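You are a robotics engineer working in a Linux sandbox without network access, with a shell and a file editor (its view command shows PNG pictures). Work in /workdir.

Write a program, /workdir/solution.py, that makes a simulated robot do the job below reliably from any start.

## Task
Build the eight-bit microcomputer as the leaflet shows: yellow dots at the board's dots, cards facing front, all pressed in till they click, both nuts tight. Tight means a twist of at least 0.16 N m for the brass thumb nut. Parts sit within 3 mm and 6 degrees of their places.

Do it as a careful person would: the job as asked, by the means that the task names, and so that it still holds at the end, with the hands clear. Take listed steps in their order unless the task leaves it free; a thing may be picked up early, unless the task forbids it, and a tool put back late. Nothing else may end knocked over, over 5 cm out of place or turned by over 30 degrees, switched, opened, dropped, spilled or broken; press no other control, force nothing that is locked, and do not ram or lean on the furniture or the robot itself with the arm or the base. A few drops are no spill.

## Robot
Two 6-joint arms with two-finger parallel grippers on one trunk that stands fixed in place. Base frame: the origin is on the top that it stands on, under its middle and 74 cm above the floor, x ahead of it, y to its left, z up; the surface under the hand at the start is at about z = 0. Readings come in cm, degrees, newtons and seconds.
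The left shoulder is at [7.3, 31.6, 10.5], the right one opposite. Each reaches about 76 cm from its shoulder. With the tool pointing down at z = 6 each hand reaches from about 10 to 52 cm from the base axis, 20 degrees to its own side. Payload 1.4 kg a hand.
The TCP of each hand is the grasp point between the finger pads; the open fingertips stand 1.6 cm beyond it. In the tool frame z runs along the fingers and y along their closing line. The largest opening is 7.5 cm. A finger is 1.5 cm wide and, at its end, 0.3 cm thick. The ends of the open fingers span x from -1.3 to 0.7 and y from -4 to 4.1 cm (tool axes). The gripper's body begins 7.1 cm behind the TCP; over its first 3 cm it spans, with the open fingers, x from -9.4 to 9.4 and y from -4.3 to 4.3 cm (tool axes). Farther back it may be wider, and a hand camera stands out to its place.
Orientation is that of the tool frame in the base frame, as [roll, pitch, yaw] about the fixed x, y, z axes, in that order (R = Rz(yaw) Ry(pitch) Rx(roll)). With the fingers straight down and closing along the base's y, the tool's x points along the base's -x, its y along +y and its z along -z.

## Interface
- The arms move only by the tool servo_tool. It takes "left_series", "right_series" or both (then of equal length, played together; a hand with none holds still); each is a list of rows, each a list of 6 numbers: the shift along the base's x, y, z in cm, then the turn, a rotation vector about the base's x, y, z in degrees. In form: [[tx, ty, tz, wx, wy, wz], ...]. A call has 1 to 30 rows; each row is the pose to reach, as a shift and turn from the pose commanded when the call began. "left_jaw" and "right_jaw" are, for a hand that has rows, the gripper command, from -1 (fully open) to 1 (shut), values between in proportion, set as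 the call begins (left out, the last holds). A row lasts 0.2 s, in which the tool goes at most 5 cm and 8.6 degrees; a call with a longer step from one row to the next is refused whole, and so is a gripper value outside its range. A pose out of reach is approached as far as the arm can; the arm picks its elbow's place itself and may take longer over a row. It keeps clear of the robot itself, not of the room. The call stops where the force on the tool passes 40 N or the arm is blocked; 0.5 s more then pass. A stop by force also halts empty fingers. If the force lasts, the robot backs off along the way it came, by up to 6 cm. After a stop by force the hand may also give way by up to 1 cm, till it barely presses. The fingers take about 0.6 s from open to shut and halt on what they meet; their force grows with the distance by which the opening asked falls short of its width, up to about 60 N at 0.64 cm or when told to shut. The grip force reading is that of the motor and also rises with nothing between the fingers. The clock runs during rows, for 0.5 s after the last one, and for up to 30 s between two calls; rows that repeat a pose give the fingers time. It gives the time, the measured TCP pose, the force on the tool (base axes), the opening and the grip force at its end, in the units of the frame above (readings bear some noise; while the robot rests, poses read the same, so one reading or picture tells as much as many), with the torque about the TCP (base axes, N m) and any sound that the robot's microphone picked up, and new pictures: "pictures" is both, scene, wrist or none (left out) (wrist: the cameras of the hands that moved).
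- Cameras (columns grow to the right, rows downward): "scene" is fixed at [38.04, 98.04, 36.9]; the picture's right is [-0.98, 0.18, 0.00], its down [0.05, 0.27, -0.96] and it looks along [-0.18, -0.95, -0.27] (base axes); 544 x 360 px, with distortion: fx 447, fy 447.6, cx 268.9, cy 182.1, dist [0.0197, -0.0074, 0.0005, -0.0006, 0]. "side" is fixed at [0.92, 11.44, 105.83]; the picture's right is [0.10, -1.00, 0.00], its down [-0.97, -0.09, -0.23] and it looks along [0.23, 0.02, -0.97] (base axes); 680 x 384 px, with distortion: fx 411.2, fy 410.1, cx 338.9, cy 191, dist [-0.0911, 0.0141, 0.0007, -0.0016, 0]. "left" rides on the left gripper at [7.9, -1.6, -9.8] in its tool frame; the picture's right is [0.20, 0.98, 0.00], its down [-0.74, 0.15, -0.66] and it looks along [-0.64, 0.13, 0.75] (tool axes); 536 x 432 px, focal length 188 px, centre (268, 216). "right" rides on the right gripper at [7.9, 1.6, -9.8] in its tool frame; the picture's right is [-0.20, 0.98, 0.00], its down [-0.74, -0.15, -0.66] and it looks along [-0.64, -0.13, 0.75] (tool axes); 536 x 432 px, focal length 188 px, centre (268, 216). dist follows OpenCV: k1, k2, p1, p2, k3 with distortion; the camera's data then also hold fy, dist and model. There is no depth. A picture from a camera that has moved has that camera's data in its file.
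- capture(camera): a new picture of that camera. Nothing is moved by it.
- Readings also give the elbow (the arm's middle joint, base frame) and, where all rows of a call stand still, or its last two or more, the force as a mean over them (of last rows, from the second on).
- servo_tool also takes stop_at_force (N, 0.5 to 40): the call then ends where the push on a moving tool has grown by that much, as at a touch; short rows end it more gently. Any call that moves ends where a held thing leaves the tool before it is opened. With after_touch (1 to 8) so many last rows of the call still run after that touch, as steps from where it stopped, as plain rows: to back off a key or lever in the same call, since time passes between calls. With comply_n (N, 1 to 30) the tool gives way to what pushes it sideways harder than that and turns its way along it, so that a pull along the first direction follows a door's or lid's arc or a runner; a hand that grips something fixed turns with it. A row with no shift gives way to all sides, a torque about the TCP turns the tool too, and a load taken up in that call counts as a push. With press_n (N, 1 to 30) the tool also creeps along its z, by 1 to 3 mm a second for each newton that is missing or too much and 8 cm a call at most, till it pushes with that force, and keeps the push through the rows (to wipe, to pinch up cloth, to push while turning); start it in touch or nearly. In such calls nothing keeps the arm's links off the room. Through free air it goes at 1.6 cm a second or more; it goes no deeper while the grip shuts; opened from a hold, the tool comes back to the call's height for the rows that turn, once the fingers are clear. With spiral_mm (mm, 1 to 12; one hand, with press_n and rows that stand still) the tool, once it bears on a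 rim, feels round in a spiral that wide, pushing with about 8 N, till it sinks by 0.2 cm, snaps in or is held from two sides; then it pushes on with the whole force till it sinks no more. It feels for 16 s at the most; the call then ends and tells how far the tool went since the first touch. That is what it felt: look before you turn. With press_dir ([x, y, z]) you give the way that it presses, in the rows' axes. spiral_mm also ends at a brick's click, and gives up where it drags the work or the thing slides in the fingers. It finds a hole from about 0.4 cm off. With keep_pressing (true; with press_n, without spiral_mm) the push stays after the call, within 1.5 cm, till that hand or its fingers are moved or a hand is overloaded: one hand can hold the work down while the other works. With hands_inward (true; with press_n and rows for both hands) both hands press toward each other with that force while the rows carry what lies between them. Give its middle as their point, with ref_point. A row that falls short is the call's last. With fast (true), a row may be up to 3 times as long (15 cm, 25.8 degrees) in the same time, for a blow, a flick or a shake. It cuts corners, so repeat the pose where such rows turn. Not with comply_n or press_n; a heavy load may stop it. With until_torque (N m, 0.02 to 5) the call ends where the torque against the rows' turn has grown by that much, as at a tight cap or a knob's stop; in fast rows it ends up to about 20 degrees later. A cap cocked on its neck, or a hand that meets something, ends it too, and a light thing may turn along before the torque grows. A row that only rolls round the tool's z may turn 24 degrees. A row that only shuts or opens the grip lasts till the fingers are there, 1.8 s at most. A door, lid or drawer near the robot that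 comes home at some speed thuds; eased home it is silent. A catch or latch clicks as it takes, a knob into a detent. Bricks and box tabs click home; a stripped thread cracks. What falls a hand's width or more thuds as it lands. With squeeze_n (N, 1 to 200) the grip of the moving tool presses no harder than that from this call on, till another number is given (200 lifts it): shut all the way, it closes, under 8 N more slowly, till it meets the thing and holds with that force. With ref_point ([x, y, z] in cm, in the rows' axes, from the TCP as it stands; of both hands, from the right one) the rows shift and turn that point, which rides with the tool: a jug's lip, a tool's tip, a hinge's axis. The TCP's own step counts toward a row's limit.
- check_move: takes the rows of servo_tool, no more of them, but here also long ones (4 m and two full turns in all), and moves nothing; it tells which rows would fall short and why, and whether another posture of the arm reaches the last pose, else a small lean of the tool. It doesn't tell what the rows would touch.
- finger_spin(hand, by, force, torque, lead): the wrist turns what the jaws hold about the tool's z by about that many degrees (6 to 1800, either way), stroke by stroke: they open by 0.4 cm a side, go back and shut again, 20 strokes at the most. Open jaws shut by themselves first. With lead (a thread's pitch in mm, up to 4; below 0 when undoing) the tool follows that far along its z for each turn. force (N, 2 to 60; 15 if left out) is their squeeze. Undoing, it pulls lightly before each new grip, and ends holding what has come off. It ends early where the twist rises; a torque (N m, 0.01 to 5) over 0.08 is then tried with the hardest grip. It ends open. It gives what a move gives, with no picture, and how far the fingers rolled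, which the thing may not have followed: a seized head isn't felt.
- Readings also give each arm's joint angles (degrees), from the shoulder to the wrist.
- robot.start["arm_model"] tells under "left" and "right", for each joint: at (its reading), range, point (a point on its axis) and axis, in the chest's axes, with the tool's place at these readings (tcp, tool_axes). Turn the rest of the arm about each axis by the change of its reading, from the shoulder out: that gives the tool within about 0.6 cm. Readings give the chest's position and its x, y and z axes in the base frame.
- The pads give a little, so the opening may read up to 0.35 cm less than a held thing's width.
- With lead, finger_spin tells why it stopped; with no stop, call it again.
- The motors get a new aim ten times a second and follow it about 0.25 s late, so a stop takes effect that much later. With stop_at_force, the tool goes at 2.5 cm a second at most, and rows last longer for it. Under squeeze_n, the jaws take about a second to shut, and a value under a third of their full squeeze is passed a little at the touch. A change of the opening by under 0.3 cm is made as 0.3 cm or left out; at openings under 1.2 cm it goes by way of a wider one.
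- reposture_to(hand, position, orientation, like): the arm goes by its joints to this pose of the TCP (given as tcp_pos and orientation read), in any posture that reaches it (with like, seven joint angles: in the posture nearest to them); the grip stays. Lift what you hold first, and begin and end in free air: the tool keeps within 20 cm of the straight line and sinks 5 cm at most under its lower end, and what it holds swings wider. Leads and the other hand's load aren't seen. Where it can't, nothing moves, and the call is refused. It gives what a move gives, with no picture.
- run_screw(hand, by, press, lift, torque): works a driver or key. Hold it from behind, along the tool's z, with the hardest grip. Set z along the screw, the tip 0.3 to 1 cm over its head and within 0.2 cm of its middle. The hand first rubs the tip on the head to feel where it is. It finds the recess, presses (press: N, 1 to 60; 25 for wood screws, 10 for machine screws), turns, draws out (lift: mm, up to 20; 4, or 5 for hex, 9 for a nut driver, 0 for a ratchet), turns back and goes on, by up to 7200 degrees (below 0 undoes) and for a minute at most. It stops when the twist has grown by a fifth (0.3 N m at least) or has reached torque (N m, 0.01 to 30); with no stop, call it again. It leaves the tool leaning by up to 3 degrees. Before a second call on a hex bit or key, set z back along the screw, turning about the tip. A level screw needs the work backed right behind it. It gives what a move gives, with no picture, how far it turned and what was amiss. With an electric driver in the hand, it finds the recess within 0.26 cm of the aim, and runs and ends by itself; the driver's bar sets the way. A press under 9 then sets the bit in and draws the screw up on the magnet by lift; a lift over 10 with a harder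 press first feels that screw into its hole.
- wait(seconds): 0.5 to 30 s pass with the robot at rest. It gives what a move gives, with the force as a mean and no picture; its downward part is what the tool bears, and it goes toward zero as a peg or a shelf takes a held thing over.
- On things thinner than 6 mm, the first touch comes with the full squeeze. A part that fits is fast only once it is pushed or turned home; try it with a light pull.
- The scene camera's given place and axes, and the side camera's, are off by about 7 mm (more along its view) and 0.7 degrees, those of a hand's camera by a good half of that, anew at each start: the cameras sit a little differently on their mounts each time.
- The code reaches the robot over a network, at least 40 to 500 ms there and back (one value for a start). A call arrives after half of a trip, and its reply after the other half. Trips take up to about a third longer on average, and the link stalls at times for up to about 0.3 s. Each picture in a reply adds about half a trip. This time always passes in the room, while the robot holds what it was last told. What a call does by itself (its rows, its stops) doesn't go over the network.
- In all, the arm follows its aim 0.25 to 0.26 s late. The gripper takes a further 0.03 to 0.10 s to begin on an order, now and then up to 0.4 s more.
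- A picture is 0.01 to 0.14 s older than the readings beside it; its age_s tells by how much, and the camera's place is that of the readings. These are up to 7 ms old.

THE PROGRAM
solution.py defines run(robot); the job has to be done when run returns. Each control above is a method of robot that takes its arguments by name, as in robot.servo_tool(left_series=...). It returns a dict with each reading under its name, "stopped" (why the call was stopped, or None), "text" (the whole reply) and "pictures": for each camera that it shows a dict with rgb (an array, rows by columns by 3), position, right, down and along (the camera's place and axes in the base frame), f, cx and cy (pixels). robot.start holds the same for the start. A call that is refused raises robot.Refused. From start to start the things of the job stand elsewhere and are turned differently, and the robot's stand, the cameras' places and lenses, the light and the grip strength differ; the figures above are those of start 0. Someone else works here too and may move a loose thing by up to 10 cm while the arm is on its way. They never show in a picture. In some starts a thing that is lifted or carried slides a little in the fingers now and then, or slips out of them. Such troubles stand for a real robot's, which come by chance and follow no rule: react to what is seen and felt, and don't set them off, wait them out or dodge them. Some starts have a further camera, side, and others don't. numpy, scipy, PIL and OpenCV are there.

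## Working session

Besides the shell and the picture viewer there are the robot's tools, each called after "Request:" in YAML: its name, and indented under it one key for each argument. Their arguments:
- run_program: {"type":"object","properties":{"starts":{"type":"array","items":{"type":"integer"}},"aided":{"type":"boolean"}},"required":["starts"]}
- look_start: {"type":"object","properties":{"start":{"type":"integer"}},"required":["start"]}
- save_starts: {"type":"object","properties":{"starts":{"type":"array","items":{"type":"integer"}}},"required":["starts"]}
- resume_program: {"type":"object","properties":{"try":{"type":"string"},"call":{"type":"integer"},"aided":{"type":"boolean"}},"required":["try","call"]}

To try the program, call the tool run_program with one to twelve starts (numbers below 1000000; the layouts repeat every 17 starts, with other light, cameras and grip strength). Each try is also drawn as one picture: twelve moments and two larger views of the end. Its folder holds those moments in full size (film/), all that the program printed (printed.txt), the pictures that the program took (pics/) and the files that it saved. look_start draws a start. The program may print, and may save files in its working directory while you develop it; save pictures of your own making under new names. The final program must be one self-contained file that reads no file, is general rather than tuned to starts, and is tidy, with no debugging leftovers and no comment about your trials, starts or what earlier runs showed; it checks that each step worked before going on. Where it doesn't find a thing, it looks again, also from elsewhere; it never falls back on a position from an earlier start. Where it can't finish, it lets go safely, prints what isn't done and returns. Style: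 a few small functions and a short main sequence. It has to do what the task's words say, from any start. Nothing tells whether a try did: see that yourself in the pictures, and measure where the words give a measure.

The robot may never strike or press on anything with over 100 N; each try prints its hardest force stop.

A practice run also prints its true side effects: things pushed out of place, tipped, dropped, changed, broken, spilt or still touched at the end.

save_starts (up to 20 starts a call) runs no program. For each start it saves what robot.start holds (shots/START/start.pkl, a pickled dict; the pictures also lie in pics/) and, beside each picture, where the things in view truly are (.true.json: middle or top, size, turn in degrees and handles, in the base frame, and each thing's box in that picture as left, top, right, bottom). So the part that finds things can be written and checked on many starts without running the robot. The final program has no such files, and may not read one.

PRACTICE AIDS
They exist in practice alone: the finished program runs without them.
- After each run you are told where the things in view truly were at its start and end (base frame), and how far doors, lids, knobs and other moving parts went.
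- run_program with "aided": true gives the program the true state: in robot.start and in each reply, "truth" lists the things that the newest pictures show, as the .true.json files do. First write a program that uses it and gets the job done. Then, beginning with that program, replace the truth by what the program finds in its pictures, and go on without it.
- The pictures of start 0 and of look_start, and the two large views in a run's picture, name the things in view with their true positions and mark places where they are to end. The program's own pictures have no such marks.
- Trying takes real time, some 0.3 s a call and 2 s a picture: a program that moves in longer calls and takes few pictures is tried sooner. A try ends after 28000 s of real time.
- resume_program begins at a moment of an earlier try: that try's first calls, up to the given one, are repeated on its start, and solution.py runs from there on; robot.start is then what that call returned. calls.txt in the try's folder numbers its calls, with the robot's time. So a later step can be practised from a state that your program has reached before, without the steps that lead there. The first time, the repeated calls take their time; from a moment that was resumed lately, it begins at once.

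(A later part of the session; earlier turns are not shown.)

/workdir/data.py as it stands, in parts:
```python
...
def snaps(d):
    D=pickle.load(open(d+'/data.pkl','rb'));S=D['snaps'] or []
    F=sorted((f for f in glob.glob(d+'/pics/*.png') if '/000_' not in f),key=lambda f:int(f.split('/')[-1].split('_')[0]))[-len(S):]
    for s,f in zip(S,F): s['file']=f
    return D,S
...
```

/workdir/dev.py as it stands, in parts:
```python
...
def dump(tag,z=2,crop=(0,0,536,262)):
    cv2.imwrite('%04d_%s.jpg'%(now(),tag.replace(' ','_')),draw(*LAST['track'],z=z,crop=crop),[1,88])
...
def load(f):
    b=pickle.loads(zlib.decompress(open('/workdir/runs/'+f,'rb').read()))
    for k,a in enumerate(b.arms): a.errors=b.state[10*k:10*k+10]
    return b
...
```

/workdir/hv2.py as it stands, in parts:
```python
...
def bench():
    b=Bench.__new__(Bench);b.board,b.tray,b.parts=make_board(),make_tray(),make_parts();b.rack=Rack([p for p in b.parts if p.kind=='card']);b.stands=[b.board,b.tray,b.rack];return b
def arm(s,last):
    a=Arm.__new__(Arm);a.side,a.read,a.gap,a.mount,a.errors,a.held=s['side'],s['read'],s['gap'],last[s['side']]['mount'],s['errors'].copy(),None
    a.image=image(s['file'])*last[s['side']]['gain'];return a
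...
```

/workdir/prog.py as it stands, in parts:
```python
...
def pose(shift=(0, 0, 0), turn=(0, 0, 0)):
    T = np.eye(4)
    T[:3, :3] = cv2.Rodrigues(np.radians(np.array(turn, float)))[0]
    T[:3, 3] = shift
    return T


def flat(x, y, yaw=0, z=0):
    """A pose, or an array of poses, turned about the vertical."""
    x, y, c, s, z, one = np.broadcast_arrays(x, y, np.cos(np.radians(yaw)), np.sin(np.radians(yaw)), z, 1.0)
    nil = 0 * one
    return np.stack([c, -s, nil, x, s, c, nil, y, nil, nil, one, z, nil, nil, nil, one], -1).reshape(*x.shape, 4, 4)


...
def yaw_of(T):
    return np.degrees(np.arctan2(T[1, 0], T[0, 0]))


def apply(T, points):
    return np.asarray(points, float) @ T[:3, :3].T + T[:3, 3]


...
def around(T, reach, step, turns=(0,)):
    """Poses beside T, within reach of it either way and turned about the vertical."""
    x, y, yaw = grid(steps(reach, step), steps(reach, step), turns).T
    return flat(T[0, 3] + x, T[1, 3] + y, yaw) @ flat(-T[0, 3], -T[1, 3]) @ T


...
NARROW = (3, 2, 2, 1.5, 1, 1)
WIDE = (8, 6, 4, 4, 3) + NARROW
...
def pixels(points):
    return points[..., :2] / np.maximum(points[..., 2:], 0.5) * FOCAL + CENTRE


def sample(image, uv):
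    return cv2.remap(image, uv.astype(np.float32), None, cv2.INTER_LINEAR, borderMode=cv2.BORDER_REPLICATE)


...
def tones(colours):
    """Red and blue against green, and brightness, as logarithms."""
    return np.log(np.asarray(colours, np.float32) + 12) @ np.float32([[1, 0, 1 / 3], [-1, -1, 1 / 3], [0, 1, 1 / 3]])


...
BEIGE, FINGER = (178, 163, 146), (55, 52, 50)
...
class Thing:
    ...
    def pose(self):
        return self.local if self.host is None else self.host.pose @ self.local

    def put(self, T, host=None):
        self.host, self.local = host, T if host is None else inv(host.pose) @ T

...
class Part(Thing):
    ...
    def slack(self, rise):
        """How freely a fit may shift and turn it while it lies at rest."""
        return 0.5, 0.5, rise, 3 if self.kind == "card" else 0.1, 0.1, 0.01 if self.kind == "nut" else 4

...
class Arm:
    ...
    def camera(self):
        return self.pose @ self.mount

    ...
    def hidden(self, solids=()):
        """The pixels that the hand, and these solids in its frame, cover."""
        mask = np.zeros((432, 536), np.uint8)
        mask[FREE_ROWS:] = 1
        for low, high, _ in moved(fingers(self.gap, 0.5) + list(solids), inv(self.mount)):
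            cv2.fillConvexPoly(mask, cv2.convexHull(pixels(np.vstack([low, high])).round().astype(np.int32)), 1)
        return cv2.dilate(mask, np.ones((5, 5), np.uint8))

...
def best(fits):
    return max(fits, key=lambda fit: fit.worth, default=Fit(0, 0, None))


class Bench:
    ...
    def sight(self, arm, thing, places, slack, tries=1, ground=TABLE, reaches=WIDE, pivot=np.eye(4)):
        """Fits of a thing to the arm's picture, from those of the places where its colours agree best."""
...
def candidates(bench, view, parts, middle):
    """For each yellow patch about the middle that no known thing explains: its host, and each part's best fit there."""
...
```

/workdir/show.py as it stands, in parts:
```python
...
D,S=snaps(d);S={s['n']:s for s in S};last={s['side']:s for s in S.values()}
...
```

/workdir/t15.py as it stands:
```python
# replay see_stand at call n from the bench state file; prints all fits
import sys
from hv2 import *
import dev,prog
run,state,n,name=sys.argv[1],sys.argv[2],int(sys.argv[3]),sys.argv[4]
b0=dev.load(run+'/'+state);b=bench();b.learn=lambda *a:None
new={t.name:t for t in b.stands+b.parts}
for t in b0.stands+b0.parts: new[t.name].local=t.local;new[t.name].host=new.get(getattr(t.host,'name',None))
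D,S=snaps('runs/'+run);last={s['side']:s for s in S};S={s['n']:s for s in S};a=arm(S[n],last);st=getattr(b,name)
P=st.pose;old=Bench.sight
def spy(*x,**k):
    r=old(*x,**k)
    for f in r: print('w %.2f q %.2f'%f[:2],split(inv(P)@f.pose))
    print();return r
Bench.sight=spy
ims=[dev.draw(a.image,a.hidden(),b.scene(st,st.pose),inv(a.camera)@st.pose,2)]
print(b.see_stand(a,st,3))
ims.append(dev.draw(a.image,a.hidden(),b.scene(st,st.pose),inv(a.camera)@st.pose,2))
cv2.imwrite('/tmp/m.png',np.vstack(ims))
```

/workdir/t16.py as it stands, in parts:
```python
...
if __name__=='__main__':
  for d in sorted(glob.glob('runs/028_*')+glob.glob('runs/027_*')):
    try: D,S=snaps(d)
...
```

```bash
cd /workdir && for s in 86 96; do echo == $s; grep -v "facing\|settle" runs/029_start$s/log.txt | cut -c1-170 | grep -n "confirm tray\|see tray\|found\|SURV" | tail -14; done; echo == 100; grep -v "facing\|settle" runs/029_start100/log.txt | cut -c1-150 | sed -n '/found proc/,/recover/p'
```

```text
== 86
5:[32]   confirm tray ['0.49/0.67', '0.49/0.67', '0.49/0.67', '0.49/0.67', '0.49/0.67'] [ 37.67 -22.49  -0.01  -1.7    2.16  92.1 ]
6:[32]     see tray  w 0.57 q 0.67 1 [ 1.39 -0.27  0.12 -0.32 -2.31 -0.03]
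18:[37]     see tray  w 0.56 q 0.42 3 [-0.39 -0.09 -0.01  0.11 -0.01 -1.95]
19:[37]     see tray  w 0.51 q 0.48 3 [-0.27  0.13 -0.12  0.48 -0.51  0.44]
20:[37]     see tray  w 0.25 q 0.24 3 [ 0.19  0.25 -0.9  -0.24  2.62 -1.51]
26:[42]     see tray  w 0.49 q 0.63 3 [-0.46 -0.22  1.04 -0.08 -1.78  1.19]
27:[44]     see tray  w 0.51 q 0.54 3 [ 0.29 -0.34 -0.05  0.07 -0.31  0.02]
28:[46]     see tray  w 0.45 q 0.43 3 [-0.1   0.19 -0.07  0.02 -0.1  -0.33]
29:[48]     see tray  w 0.45 q 0.60 3 [-0.07  0.03  0.11 -0.33  0.41  0.07]
31:[50]     see tray  w 0.52 q 0.45 3 [ 0.25  0.05 -0.02 -0.27 -0.35  0.01]
32:[52]     see tray  w 0.36 q 0.53 3 [-0.55  0.19 -0.05  0.4   0.42 -0.55]
33:[54]     see tray  w 0.52 q 0.59 3 [ 0.38 -0.04  0.09 -0.01 -0.17  0.41]
== 96
5:[31]   confirm tray ['0.49/0.48', '0.49/0.48', '0.49/0.48', '0.46/0.42', '0.49/0.48'] [26.56 -1.93 -0.1  -0.36  1.84 91.95]
6:[31]     see tray  w 0.53 q 0.43 1 [ 1.93 -0.58  0.23 -0.94 -1.25 -0.05]
14:[39]     see tray  w 0.53 q 0.51 3 [-0.49  0.33  0.18  0.37  0.5   0.78]
16:[39]     see tray  w 0.50 q 0.44 3 [ 0.14  0.32 -0.27  0.06 -0.89  0.76]
20:[39]     see tray  w 0.52 q 0.43 3 [-0.08 -0.44  0.07 -0.24 -0.11  0.32]
21:[39]     see tray  w 0.61 q 0.51 3 [-0.47 -0.14 -0.22  0.29 -0.06 -0.12]
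22:[39]     see tray  w 0.33 q 0.50 3 [-0.04  0.63  0.12 -0.32  0.55 -0.64]
27:[45]     see tray  w 0.46 q 0.61 3 [ 0.35 -0.27  0.12 -0.22 -0.48  0.21]
28:[47]     see tray  w 0.61 q 0.61 3 [-0.14  0.02  0.03  0.08 -0.02 -0.07]
29:[49]     see tray  w 0.53 q 0.48 3 [ 0.18 -0.22 -0.25  0.06  0.21 -0.01]
30:[54]     see tray  w 0.33 q 0.45 3 [-0.5   0.17  0.16  1.83  2.54 -2.25]
31:[56]     see tray  w 0.49 q 0.49 3 [-0.35  0.41  0.42 -1.98 -2.32  2.21]
32:[61]     see tray  w 0.41 q 0.50 3 [ 0.78 -0.75 -0.6   1.   -1.67  1.11]
33:[63]     see tray  w 0.48 q 0.54 3 [-0.18  0.41  0.35 -0.77  1.28 -1.  ]
== 100
[47]   found processor tray [   2.99   -4.72    0.4  -179.91]
[47]   found first memory chip tray [ -3.75   4.79   0.41 179.73]
[47]   found second memory chip tray [   3.39   -0.01    0.41 -179.7 ]
[47]   found window chip tray [   3.4     9.48    0.41 -179.47]
[47]   found timer tray [ -3.73  -0.01   0.4  179.85]
[47]   found clock tray [  -4.33   -4.8     0.4  -179.64]
[47]   found relay tray [  -3.74    9.53    0.4  -179.22]
[47]   found back nut tray [ 3.58 -9.55  0.41  0.  ]
[47]   found front nut tray [-3.56 -9.57  0.4   0.  ]
[47] SURVEYED [array([ 28.73,  13.37, -17.81]), array([ 23.74, -13.43,  82.84]), array([ 26.74,  47.24, -75.03]), array([29.97, 34.56, 79.59])] [(0.0)
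[47] FIT processor real 269 cpu 45
[51]  plan processor left tilt 5 [-59.12  50.68  52.86  68.73  85.65 -50.4 ] None 10.9s
[55]     see tray NOT w 0.00 q 0.00 3 [ 0.  0.  0. -0.  0. -0.]
[55]     see processor NOT w 0.00 q 0.00 [0. 0. 0. 0.]
[55] SETBACK the processor is not where it should be
[55]  recover
[63]   found processor tray [  3.    -4.72   0.39 179.89]
[63] FIT processor real 314 cpu 48
[67]  plan processor left tilt 5 [-58.73  51.04  52.51  69.31  86.36 -49.71] None 9.0s
[71]     see tray NOT w 0.00 q 0.00 3 [-0.  0.  0.  0. -0. -0.]
[71]     see processor NOT w 0.00 q 0.00 [-0. -0.  0. -0.]
[71] SETBACK the processor is not where it should be
[71]  recover
[79]   found processor tray [   3.     -4.72    0.39 -179.79]
[79] FIT processor real 349 cpu 52
[83]  plan processor left tilt 15 [-61.78  42.92  66.62  57.67  78.18 -52.16] None 7.1s
[87]     see tray NOT w 0.00 q 0.00 3 [ 0. -0.  0. -0.  0.  0.]
[87]     see processor NOT w 0.00 q 0.00 [ 0. -0.  0. -0.]
[87] SETBACK the processor is not where it should be
[87]  recover
[95]   found processor tray [   2.99   -4.71    0.39 -179.92]
[95] FIT processor real 377 cpu 56
[99]  plan processor left tilt 5 [-58.61  51.47  51.8   69.65  86.45 -49.64] None 6.7s
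[103]     see tray NOT w 0.00 q 0.00 3 [ 0. -0.  0. -0. -0.  0.]
[103]     see processor NOT w 0.00 q 0.00 [-0.  0.  0.  0.]
[103] SETBACK the processor is not where it should be
[103]  recover
[111]   found processor tray [  2.98  -4.71   0.39 179.97]
[111] FIT processor real 405 cpu 59
[115]  plan processor left tilt 15 [-61.69  43.06  66.38  57.67  78.34 -51.75] None 5.6s
[119]     see tray NOT w 0.00 q 0.00 3 [ 0.  0.  0. -0.  0.  0.]
[119]     see processor NOT w 0.00 q 0.00 [-0. -0.  0.  0.]
[119] SETBACK the processor is not where it should be
[119]  recover
[127]   found processor tray [   2.99   -4.7     0.39 -179.99]
[127] FIT processor real 431 cpu 63
[131]  plan processor left tilt 5 [-58.51  51.77  51.3   69.92  86.57 -49.42] None 6.6s
[135]     see tray NOT w 0.00 q 0.00 3 [ 0.  0.  0.  0.  0. -0.]
[135]     see processor NOT w 0.00 q 0.00 [ 0.  0.  0. -0.]
[135] SETBACK the processor is not where it should be
[135]  recover
[143]   found processor tray [   2.99   -4.71    0.4  -179.81]
[143] FIT processor real 457 cpu 67
[147]  plan processor left tilt 15 [-61.63  43.    66.52  57.57  78.36 -51.82] None 5.4s
[151]     see tray NOT w 0.00 q 0.00 3 [ 0.  0.  0. -0. -0. -0.]
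[151]     see processor NOT w 0.00 q 0.00 [0. 0. 0. 0.]
[151] SETBACK the processor is not where it should be
[151]  withdraw
[156] END real 478 cpu 69
```

```bash
cd /workdir && python t15.py 029_start100 state_47.pkl 55 tray; python - <<'EOF'
import cv2
im=cv2.imread('/tmp/m.png');cv2.imwrite('/tmp/m.png',cv2.resize(im[:524],None,fx=.8,fy=.8))
import dev
b=dev.load('029_start100/state_47.pkl');print(b.state);import numpy as np;print(np.sqrt(np.diag(b.spread)))
EOF
sed -n '1,/found proc/p' runs/029_start100/log.txt | grep -v "facing\|settle" | cut -c1-150
```

```text
w 0.18 q 0.14 [ 0.58 -0.28  0.72  0.34  2.74  3.04]

w 0.19 q 0.13 [ 0.51 -1.91  0.28  0.41 -3.13  3.05]
w 0.19 q 0.13 [ 0.51 -1.91  0.28  0.41 -3.12  3.05]
w 0.17 q 0.13 [0.94 2.01 0.33 0.19 5.62 3.13]

w 0.22 q 0.16 [ 0.81 -3.4   0.25  0.48 -0.12  3.21]
w 0.18 q 0.11 [ 1.03 -6.62  0.21  0.26  0.44  3.38]
w 0.22 q 0.16 [ 0.81 -3.4   0.25  0.48 -0.13  3.21]
w 0.22 q 0.16 [ 0.91 -5.39  0.22  0.2  -0.42  3.  ]
w 0.18 q 0.10 [ 1.06 -6.61  0.2   0.81  0.85  3.66]
w 0.20 q 0.13 [ 0.67 -2.21  0.27  0.58 -1.03  3.23]
w 0.22 q 0.16 [ 0.81 -3.4   0.25  0.49 -0.12  3.22]
w 0.17 q 0.09 [ 1.31 -6.02  0.14  3.45  4.    5.35]

False
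[  0.44   1.    -0.97   3.98  -0.67  -1.03  -0.09  -0.14   0.2    0.04  -0.82   0.39  -0.99  -3.77  -0.26  -4.63   0.16  -0.18   0.02   0.01  28.85  13.27 -17.63  23.74 -13.33  82.77  26.29  47.14
 104.86]
[2.18 0.77 0.91 0.31 0.24 0.53 0.81 0.94 2.97 3.   2.1  0.83 0.93 0.33 0.29 0.57 0.86 0.94 2.77 3.   0.69 0.9  2.3  0.63 0.65 2.15 0.7  0.8  2.3 ]
[14] mount left [-0.44 -0.13  0.41 -0.    0.    0.  ] gain [0.91 0.93 0.96]
[24] mount right [-0.71  0.45  0.43 -0.   -0.    0.  ] gain [1.15 1.18 1.24]
[28]   confirm board ['0.34/0.47', '0.34/0.47', '0.34/0.47', '0.13/0.10', '0.14/0.13'] [ 29.98  11.33   0.19  -2.14  -2.1  -19.44]
[28]     see board  w 0.39 q 0.47 1 [-1.63  1.08 -0.05  1.65  2.3   0.01]
[33]   confirm tray ['0.52/0.66', '0.22/0.12', '0.51/0.66', '0.52/0.66', '0.51/0.66'] [ 20.62 -14.83  -0.4    1.17   4.71  78.92]
[33]     see tray  w 0.60 q 0.67 1 [ 1.48 -2.01  0.8  -3.46 -2.58  0.06]
[37]   confirm rack ['0.26/0.26', '0.26/0.26', '0.26/0.26', '0.25/0.23', '0.25/0.23'] [ 27.11  47.03  -0.07  -1.28  -2.9  103.08]
[37]   line_up 0.26/0.26 [-0.   -0.01 -0.06 -2.76 -0.67  0.  ] [0, 2, -2, -1, 1]
[37]     see rack  w 0.30 q 0.27 1 [-0.   -0.    0.01 -0.08 -0.01  0.01]
[39]   confirm bar ['0.46/0.69', '0.46/0.69', '0.46/0.69', '0.46/0.69', '0.46/0.69'] [29.97 34.56 -0.3   5.38 -9.87 79.18]
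[39]     see board  w 0.44 q 0.51 3 [-0.06  0.2   0.05 -0.28  0.08  1.46]
[39]     see board  w 0.47 q 0.49 3 [-0.1   0.42 -0.21  0.58  0.14  0.27]
[39]     see board  w 0.38 q 0.47 3 [-0.07 -0.18 -0.12  0.16  0.27 -0.1 ]
[39]     see rack  w 0.32 q 0.31 3 [ 0.28  0.12 -0.33  1.48  0.36  1.06]
[39]     see rack  w 0.35 q 0.32 3 [ 0.    0.17  0.04 -0.52  0.42  0.63]
[39]     see tray  w 0.53 q 0.66 3 [ 0.24 -0.35 -0.16 -0.62  0.03  2.98]
[39]     see tray  w 0.56 q 0.56 3 [ 0.3  -0.1   0.13  0.39 -0.11 -0.23]
[39]     see tray  w 0.36 q 0.55 3 [ 0.16 -0.28  0.02  0.37 -0.05  0.6 ]
[41]   line_up 0.23/0.23 [ 0.03  0.09  0.37 -0.64 -1.61 -0.14] [0, 2, -2, -1, 1]
[41]     see rack  w 0.32 q 0.31 3 [ 0.08 -0.03 -0.21  1.59  0.93 -0.2 ]
[41]     see rack  w 0.35 q 0.32 3 [-0.14  0.05 -0.07 -0.64  0.78  0.44]
[41]     see rack  w 0.26 q 0.23 3 [ 0.04 -0.06  0.24 -1.63 -1.76 -0.01]
[45]     see tray  w 0.45 q 0.53 3 [-0.05  0.03 -0.03  0.2  -0.02  0.2 ]
[47]     see tray  w 0.58 q 0.49 3 [-0.22 -0.04 -0.   -0.9  -0.08  0.28]
[47]   found processor tray [   2.99   -4.72    0.4  -179.91]
```

View /tmp/m.png

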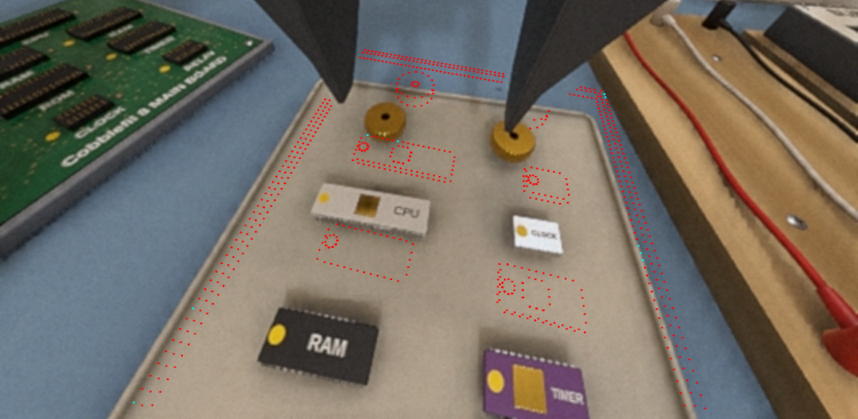

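```bash
cd /workdir && sed -i 's/^    print();return r/    ALL.extend(r);print();return r/; s/^P=st.pose;/ALL=[];P=st.pose;/; s/^ims.append(.*/W=max(ALL,key=lambda f:f.worth).pose;ims=[dev.draw(a.image,a.hidden(),b.scene(st,W),inv(a.camera)@W,2)]/' t15.py && python t15.py 029_start100 state_47.pkl 55 tray >/dev/null
```

```text
(no output)
```

View /tmp/m.png

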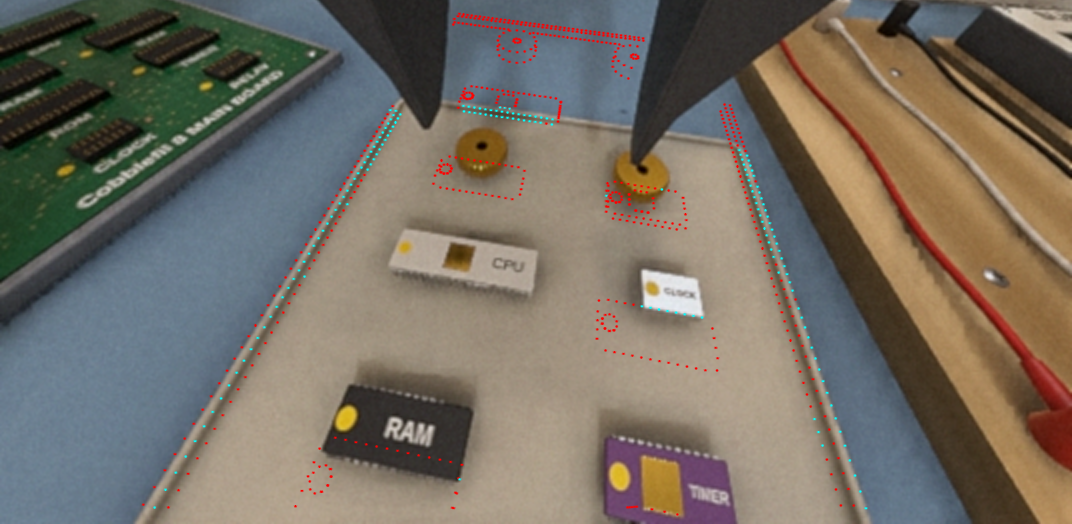

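```bash
cd /workdir && cat > t18.py <<'EOF'
# replay candidates() on survey pictures: run, calls...
import sys
from hv2 import *
import prog
run=sys.argv[1];b=bench();D,S=snaps('runs/'+run);last={s['side']:s for s in S};S={s['n']:s for s in S}
parts=[p for p in b.parts if p.kind in('chip','nut')];P={t.name:t for t in b.stands+b.parts}
for n in map(int,sys.argv[2:]):
    a=arm(S[n],last)
    for t in P.values(): t.host=t.local=None
    b.board.put(flat(200,0));b.tray.put(flat(200,0))
    for f in D['fits']:
        if f['n']==n and f['kind']=='stand': P[f['name']].put(a.camera@f['T'])
    print(n)
    for host,T,fits in candidates(b,a,parts,b.tray.pose[:3,3]):
        w=[f.worth for f in fits];k=np.argmax(w)
        print('  ',getattr(host,'name',None),(inv(b.tray.pose)@T)[:2,3].round(1),np.round(w,2),parts[k].name,'q %.2f'%fits[k].quality,'%.0f'%yaw_of(inv(b.tray.pose)@fits[k].pose))
EOF
export OMP_NUM_THREADS=1; (python t18.py 029_start86 44 46 48 > /tmp/a.txt 2>&1 & python t18.py 029_start96 45 47 49 > /tmp/b.txt 2>&1; wait); cat /tmp/a.txt /tmp/b.txt | cut -c1-130; python show.py 029_start86 z=1.2 raw 44 46 && cp /tmp/m.png /tmp/m1.png;  python show.py 029_start96 z=1.2 raw 45 47 && cp /tmp/m.png /tmp/m2.png; python show.py 029_start91 z=1.2 raw 483 489 ; python -c "
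import cv2,numpy as np
cv2.imwrite('/tmp/m.png',np.vstack([cv2.imread('/tmp/m%s.png'%k) for k in('1','2','')]))"
```

```text
44
   tray [-3.2  9.6] [0.09 0.08 0.08 0.07 0.05 0.1  0.12 0.06 0.06] relay q 0.15 176
   tray [ 4.8 10. ] [0.13 0.2  0.2  0.48 0.11 0.38 0.13 0.06 0.06] window chip q 0.40 179
   tray [-2.2  5.3] [0.14 0.41 0.41 0.32 0.09 0.34 0.1  0.08 0.08] first memory chip q 0.56 -180
   tray [-3.6  0.6] [0.12 0.1  0.1  0.21 0.3  0.22 0.12 0.14 0.14] timer q 0.44 176
   tray [ 3.1 -4.3] [0.12 0.09 0.09 0.12 0.07 0.24 0.08 0.06 0.06] clock q 0.28 -74
   tray [-3.6 -9.1] [0.13 0.08 0.08 0.09 0.11 0.13 0.09 0.41 0.41] back nut q 0.62 -0
   tray [ 3.5 -9.1] [0.16 0.13 0.13 0.11 0.13 0.16 0.06 0.57 0.57] back nut q 0.60 0
46
   tray [ 4.8 10. ] [0.12 0.33 0.33 0.5  0.13 0.41 0.14 0.06 0.06] window chip q 0.43 179
   tray [-3.5  0.6] [0.14 0.09 0.09 0.13 0.33 0.2  0.12 0.13 0.13] timer q 0.57 -178
   tray [ 3.6 -9. ] [0.17 0.07 0.07 0.1  0.08 0.14 0.11 0.48 0.48] back nut q 0.51 0
   tray [-3.5 -9. ] [0.14 0.06 0.06 0.08 0.08 0.1  0.04 0.36 0.36] back nut q 0.47 -0
48
   tray [-2.5  0. ] [0.13 0.12 0.12 0.14 0.23 0.19 0.09 0.06 0.06] timer q 0.42 -180
   tray [4.8 0. ] [0.14 0.51 0.51 0.24 0.12 0.31 0.15 0.05 0.05] first memory chip q 0.57 -180
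   tray [-3.7 -4.8] [0.08 0.05 0.05 0.16 0.05 0.33 0.05 0.05 0.05] clock q 0.38 -179
   tray [ 3.1 -4.7] [0.13 0.09 0.09 0.11 0.07 0.27 0.05 0.11 0.11] clock q 0.35 -1
   tray [ 5.2 -4.7] [0.42 0.09 0.09 0.12 0.1  0.2  0.09 0.1  0.1 ] processor q 0.41 -180
   tray [-3.6 -9.4] [0.08 0.06 0.06 0.06 0.06 0.1  0.08 0.52 0.52] back nut q 0.60 0
   tray [ 3.5 -9.4] [0.11 0.07 0.07 0.1  0.08 0.14 0.09 0.67 0.67] back nut q 0.58 -0
45
   tray [4.9 9.4] [0.03 0.08 0.08 0.06 0.   0.12 0.16 0.11 0.11] relay q 0.37 63
   tray [-3.6  0. ] [0.11 0.11 0.11 0.11 0.39 0.2  0.12 0.16 0.16] timer q 0.39 -178
   tray [-2.5  0. ] [0.13 0.12 0.12 0.12 0.39 0.2  0.08 0.14 0.14] timer q 0.41 -179
   tray [-3.7 -4.8] [0.1  0.08 0.08 0.17 0.06 0.39 0.09 0.05 0.05] clock q 0.35 180
   tray [4.8 0. ] [0.08 0.38 0.38 0.17 0.06 0.16 0.07 0.06 0.06] first memory chip q 0.78 180
   tray [-3.6 -9.5] [0.13 0.07 0.07 0.1  0.08 0.12 0.09 0.62 0.62] back nut q 0.58 -0
   tray [ 3.1 -4.7] [0.12 0.07 0.07 0.14 0.07 0.19 0.06 0.11 0.11] clock q 0.22 170
   tray [ 3.5 -9.5] [0.13 0.06 0.06 0.09 0.07 0.09 0.05 0.58 0.58] back nut q 0.58 -0
47
   tray [-2.9  9.4] [0.11 0.1  0.1  0.12 0.07 0.15 0.2  0.04 0.04] relay q 0.20 137
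   tray [-2.3  4.8] [0.13 0.6  0.6  0.37 0.16 0.37 0.15 0.08 0.08] first memory chip q 0.70 180
   tray [-3.6  0.1] [0.14 0.12 0.12 0.22 0.41 0.22 0.14 0.15 0.15] timer q 0.41 177
   tray [4.8 9.6] [0.09 0.21 0.21 0.38 0.08 0.27 0.08 0.07 0.07] window chip q 0.56 -180
   tray [-3.6 -9.5] [0.13 0.12 0.12 0.09 0.1  0.14 0.08 0.55 0.55] back nut q 0.65 0
   tray [4.7 0.1] [0.11 0.45 0.45 0.28 0.1  0.24 0.12 0.08 0.08] first memory chip q 0.59 179
   tray [ 3.  -4.6] [0.13 0.13 0.13 0.19 0.12 0.21 0.1  0.09 0.09] clock q 0.30 -179
   tray [ 2.6 -9.4] [0.1  0.12 0.12 0.08 0.08 0.12 0.1  0.31 0.31] back nut q 0.71 0
49
   tray [-3.   9.5] [0.09 0.09 0.09 0.15 0.07 0.16 0.45 0.05 0.05] relay q 0.82 180
   tray [-2.5  5.1] [0.11 0.48 0.48 0.34 0.11 0.29 0.12 0.07 0.07] first memory chip q 0.66 180
   tray [-3.8  0.3] [0.13 0.12 0.12 0.19 0.33 0.23 0.1  0.13 0.13] timer q 0.42 179
   tray [-3.8 -9.3] [0.13 0.07 0.07 0.09 0.08 0.1  0.06 0.49 0.49] back nut q 0.61 -0
   tray [4.6 0.3] [0.12 0.39 0.39 0.24 0.09 0.21 0.1  0.06 0.06] first memory chip q 0.65 179Traceback (most recent call last):
  File "/workdir/show.py", line 16, in <module>
    n=int(a);s=S[n];im=(image(s['file'])*last[s['side']]['gain']).clip(0,255)
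               ~^^^
KeyError: 489
```

```bash
cd /workdir && sed -n '/FIT relay/,/in recover/p' runs/029_start91/log.txt | cut -c1-140 | head -30; python - <<'EOF'
from hv2 import *
D,S=snaps('runs/029_start91')
for s in S:
    if s['n']>400 and s['n']<510:
        t=[t for t in s['truth'] if 'relay' in t['name']]
        if t: print(s['n'],s['side'],t[0]['centre'],t[0]['yaw'],t[0].get('tilt'))
EOF
```

```text
[447] FIT relay real 853 cpu 83
[449]    hindrance left [-45.85 -25.18 143.12  59.43  93.15  45.69] inf left hand would fall short: row 5, 6, 7, 8, 9, 10, 11 (row 5: the ar
[451]    hindrance left [-52.9  -15.81 139.17  61.59  86.71  38.67] inf left hand would fall short: row 5, 6, 7, 8, 9, 10, 11 (row 5: the ar
[452]    hindrance left [-81.07  53.72  47.66  77.89  83.8   83.99] inf left hand would fall short: row 5, 6, 7, 8, 9, 10, 11 (row 5: joint 
[454]    hindrance left [-41.37 -29.43 144.88  58.86  97.11  49.84] inf left hand would fall short: row 4, 5, 6, 7, 8, 9, 10, 11 (row 4: the
[458]    hindrance left [ -12.2   -36.65  150.07   66.67   94.24 -100.58] inf left hand would fall short: row 7, 10 (row 7: the arm would me
[460]  plan relay left tilt 10 [-65.04  54.48  47.21  78.24  98.91 -79.82] None 9.0s
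[464]     see tray  w 0.42 q 0.53 3 [-0.15 -0.39 -0.01  0.77 -1.25 -0.09]
[464]     see relay  w 0.45 q 0.80 [ 0.02 -0.15 -0.   -3.46]
[464]  grip
[466]     see tray  w 0.36 q 0.48  [ 0.12 -0.1  -0.15  0.33  0.06  0.24]
[466]     see relay  w 0.30 q 0.44 [ 0.01  0.02 -0.   -0.4 ]
[467]    settle 1 [0.12 0.06 0.33] [ 0.4  -0.26  0.05] bias [ 0.09 -0.78  0.22  0.37  0.01 -0.04]
[468]   height 0.07
[473]    settle 5 [ 0.07 -0.04 -0.22] [-0.08 -0.07 -0.05] bias [-0.12 -0.06 -0.32  0.63  0.02 -0.24]
[474]     see relay  w 0.13 q 0.13 [-0.63 -0.44 -0.    4.27]
[476]    settle 2 [ 0.    0.01 -0.21] [ 0.01  0.   -0.18] bias [ 0.03  0.13 -0.41  0.76  0.18 -0.08]
[477]     see relay  w 0.12 q 0.22 [ 0.07  0.56  0.   -5.52]
[482]    settle 5 [ 0.04 -0.05 -0.  ] [ 0.12  0.03 -0.  ] bias [ 0.07 -0.05 -0.39  0.58  0.16  0.01]
[483]     see relay NOT w 0.11 q 0.13 [ 0.  0.  0. -0.]
[483] SETBACK the relay is not where it should be
[483]  recover
[488]  locate
[493]     see tray  w 0.54 q 0.39 3 [-0.06 -0.07  0.02 -0.65 -0.42  0.14]
[495]     see tray  w 0.44 q 0.42 3 [-0.11  0.24  0.38 -0.88  2.17 -0.47]
[497]     see tray  w 0.54 q 0.36 3 [ 0.24  0.27 -0.19  0.37 -1.31  0.18]
[499]     see tray  w 0.42 q 0.24 3 [-0.44 -0.35 -0.41  0.38  0.21 -0.18]
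[501]     see tray  w 0.57 q 0.45 3 [ 0.31  0.25  0.37 -0.27 -0.27  0.22]
[503]     see tray  w 0.54 q 0.63 3 [-0.19 -0.09  0.05  0.04  0.31 -0.23]
[505]     see tray  w 0.57 q 0.38 3 [ 0.19 -0.24 -0.19  0.32 -0.91  0.24]
405 left [20.2, -16.5, 1.3] -77.0 0
407 left [20.2, -16.5, 1.3] -77.0 0
413 left [20.2, -16.5, 1.3] -77.0 0
420 left [20.2, -16.5, 1.3] -77.0 0
423 left [20.2, -16.5, 1.3] -77.0 0
426 left [20.2, -16.5, 1.3] -77.0 0
429 left [20.2, -16.5, 1.3] -77.0 0
433 left [20.2, -16.5, 1.3] -77.0 0
438 left [20.2, -16.5, 1.3] -77.0 0
441 left [20.2, -16.5, 1.3] -77.0 0
464 left [20.2, -16.5, 1.3] -77.0 0
466 left [20.2, -16.5, 1.3] -77.0 0
474 left [20.1, -16.3, 1.4] -43.0 90
477 left [20.1, -16.3, 1.4] -43.0 90
483 left [20.1, -16.3, 1.4] -43.0 90
493 right [20.1, -16.3, 1.4] -43.0 90
495 right [20.1, -16.3, 1.4] -43.0 90
497 right [20.1, -16.3, 1.4] -43.0 90
499 right [20.1, -16.3, 1.4] -43.0 90
501 right [20.1, -16.3, 1.4] -43.0 90
503 right [20.1, -16.3, 1.4] -43.0 90
505 right [20.1, -16.3, 1.4] -43.0 90
```

```bash
cd /workdir && python show.py 029_start91 z=1.6 crop=68,0,468,262 464 466 474 477; cp /tmp/m.png /tmp/m3.png; grep -A3 "^46[5-9] \|^47[0-4] " runs/029_start91/calls.txt | head -12; python -c "
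import cv2,numpy as np
cv2.imwrite('/tmp/m.png',np.vstack([cv2.imread('/tmp/m%s.png'%k) for k in('1','2')]))"
```

```text
465 923.3 s servo_tool
466 923.5 s capture
467 926.2 s servo_tool
468 928.9 s servo_tool
469 931.6 s servo_tool
470 933.9 s servo_tool
471 936.2 s servo_tool
472 938.5 s servo_tool
473 940.8 s servo_tool
474 941.0 s capture
475 943.9 s servo_tool
476 946.2 s servo_tool
```

View /tmp/m3.png

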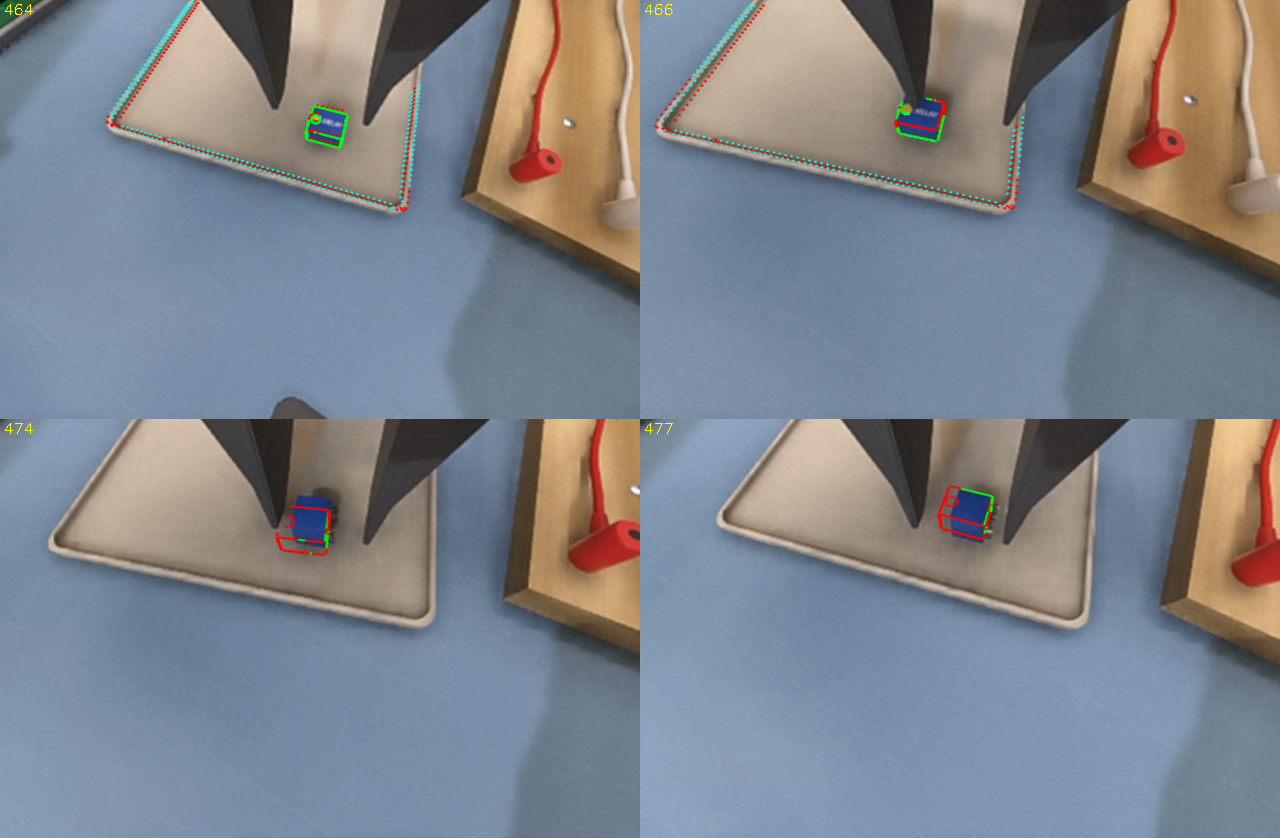

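View /tmp/m.png

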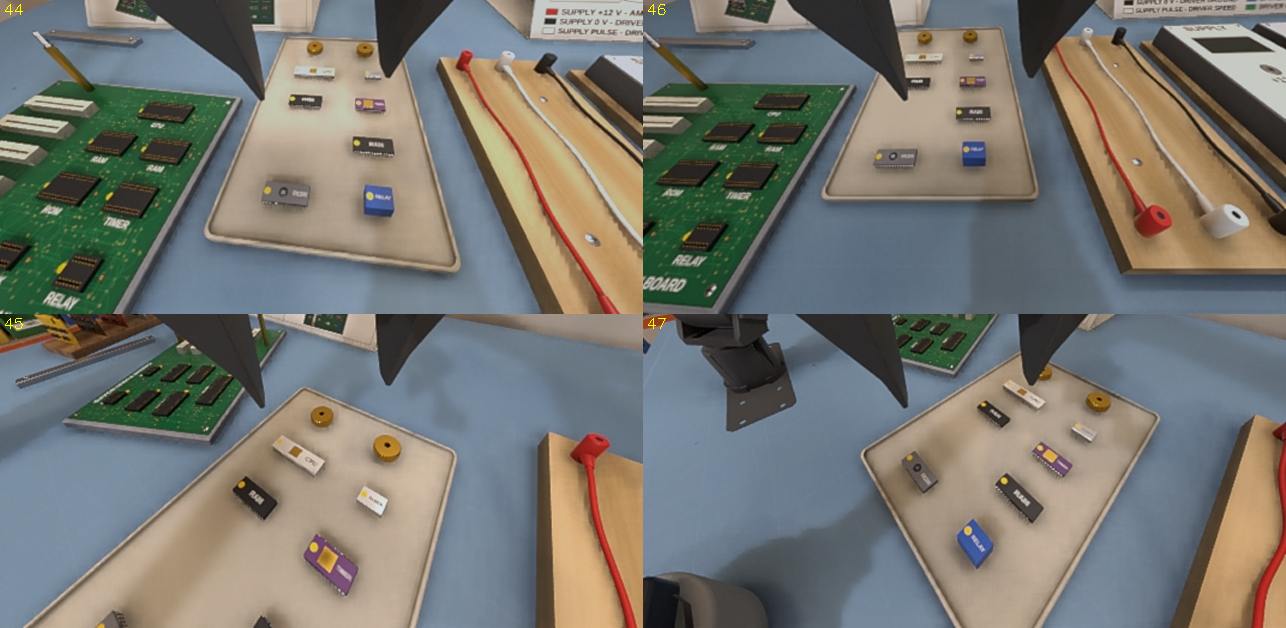

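```bash
cd /workdir && cat > t19.py <<'EOF'
# colours of the chips at their usual tray places in all survey pictures
import sys
from hv2 import *
b=bench();P={t.name:t for t in b.stands+b.parts}
L={'processor':(2.99,-4.75),'first memory chip':(3.39,0),'window chip':(3.4,9.5),'timer':(-3.73,0),'clock':(-4.33,-4.8),'relay':(-3.74,9.53)}
out=[]
for d in sorted(glob.glob('runs/029_*')+glob.glob('runs/028_*'))[int(sys.argv[1])::2]:
    D,S=snaps(d);last={s['side']:s for s in S};by={s['n']:s for s in S};seen=set()
    end=min([f['n'] for f in D['fits'] if f['kind']=='part']+[70])
    for f in [f for f in D['fits'] if f['name']=='tray' and 41<f['n']<end and f['q']>.3][:3]:
        a=arm(by[f['n']],last);b.tray.put(a.camera@f['T'])
        if not 60<yaw_of(b.tray.pose)<120: b.tray.put(b.tray.pose@flat(0,0,180))
        for name,xy in L.items():
            p=P[name];T=b.tray.pose@flat(*xy,180,.4);uv=pixels(apply(inv(a.camera)@T,[[0,0,.8],p.mark]))
            if not((uv>10).all() and (uv<[526,255]).all()) or sample(cv2.dilate(a.hidden(),np.ones((9,9))),uv[None]).any(): continue
            fit=best(b.sight(a,p,T[None],p.slack(.003),1,BEIGE,WIDE)+b.sight(a,p,around(T,.6,.15),p.slack(.003),2,BEIGE,NARROW))
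            C=inv(a.camera)@fit.pose;uv=pixels(apply(C,[p.mark,[p.width/2-.3,.45,p.top-.01]]));c=sample(a.image,uv[None])[0]
            out.append(dict(run=d[-3:],n=f['n'],name=name,w=fit.worth,q=fit.quality,dot=c[0],body=c[1],dist=norm(C[:3,3])))
pickle.dump(out,open('/tmp/c%s.pkl'%sys.argv[1],'wb'))
EOF
export OMP_NUM_THREADS=1; (python t19.py 0 & python t19.py 1; wait); python - <<'EOF'
import pickle,numpy as np
from prog import tones
np.set_printoptions(precision=2,suppress=True,linewidth=200)
o=sum((pickle.load(open('/tmp/c%d.pkl'%k,'rb')) for k in(0,1)),[])
for name in dict.fromkeys(x['name'] for x in o):
    r=[x for x in o if x['name']==name];pc=lambda v:np.percentile(v,[3,15,50,85,97],0).T
    print(name,len(r),'w',pc([x['w'] for x in r]),'q',pc([x['q'] for x in r]))
    print('   dot',*pc(tones([x['dot'] for x in r]))[:2]);print('   body',*pc(tones([x['body'] for x in r])),np.median([x['body'] for x in r],0))
print([(x['run'],x['n'],round(x['w'],2),round(x['q'],2),x['dot'].round(),x['body'].round()) for x in o if x['name']=='relay' and x['run']=='t86'])
print(tones([(207,180,70),(43,66,120),(178,163,146)]))
EOF
```

```text
processor 45 w [0.22 0.28 0.33 0.38 0.42] q [0.32 0.34 0.4  0.48 0.54]
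   dot [0.07 0.09 0.15 0.2  0.22] [-1.17 -0.79 -0.45 -0.21 -0.17]
   body [-0.    0.04  0.07  0.08  0.1 ] [-0.12 -0.1  -0.08 -0.07 -0.06] [5.05 5.21 5.35 5.46 5.53] [216.48 200.35 182.28]
first memory chip 52 w [0.34 0.41 0.47 0.52 0.57] q [0.43 0.51 0.57 0.63 0.68]
   dot [0.   0.07 0.11 0.2  0.23] [-1.9  -1.6  -0.73 -0.53 -0.48]
   body [0.07 0.08 0.1  0.14 0.18] [-0.2  -0.15 -0.1  -0.04 -0.02] [3.92 4.01 4.17 4.29 4.53] [59.89 52.51 45.54]
timer 50 w [0.19 0.26 0.33 0.39 0.42] q [0.31 0.35 0.43 0.47 0.54]
   dot [0.02 0.1  0.14 0.19 0.22] [-1.69 -1.25 -0.57 -0.36 -0.3 ]
   body [0.26 0.3  0.35 0.38 0.4 ] [0.11 0.22 0.3  0.35 0.38] [4.57 4.65 4.75 4.84 4.91] [120.92  81.39 112.61]
clock 43 w [0.21 0.29 0.33 0.4  0.43] q [0.23 0.31 0.39 0.44 0.5 ]
   dot [0.1  0.12 0.14 0.2  0.22] [-1.19 -0.94 -0.44 -0.3  -0.21]
   body [-0.01  0.    0.07  0.08  0.09] [-0.08 -0.07 -0.05  0.01  0.04] [5.03 5.12 5.34 5.53 5.64] [211.72 192.43 185.1 ]
window chip 35 w [0.27 0.3  0.41 0.48 0.5 ] q [0.24 0.34 0.41 0.48 0.52]
   dot [0.11 0.12 0.19 0.23 0.25] [-1.68 -1.41 -1.01 -0.6  -0.55]
   body [0.04 0.05 0.07 0.08 0.09] [-0.06 -0.05 -0.02 -0.01  0.  ] [4.61 4.68 4.78 4.9  5.01] [110.48 105.68 104.56]
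relay 38 w [0.23 0.32 0.37 0.41 0.48] q [0.51 0.56 0.68 0.76 0.83]
   dot [0.03 0.13 0.18 0.21 0.23] [-1.7  -1.39 -1.03 -0.75 -0.48]
   body [-0.38 -0.35 -0.3  -0.26 -0.21] [0.42 0.5  0.53 0.56 0.58] [4.52 4.59 4.68 4.8  4.84] [ 61.71  87.98 160.03]
[('t86', 44, np.float64(0.25), np.float64(0.6), array([198., 200.,  71.], dtype=float32), array([ 78.,  96., 150.], dtype=float32)), ('t86', 46, np.float64(0.33), np.float64(0.73), array([192., 165.,  76.], dtype=float32), array([ 54.,  73., 128.], dtype=float32))]
[[ 0.13 -0.85  5.02]
 [-0.35  0.53  4.42]
 [ 0.08 -0.1   5.16]]
```

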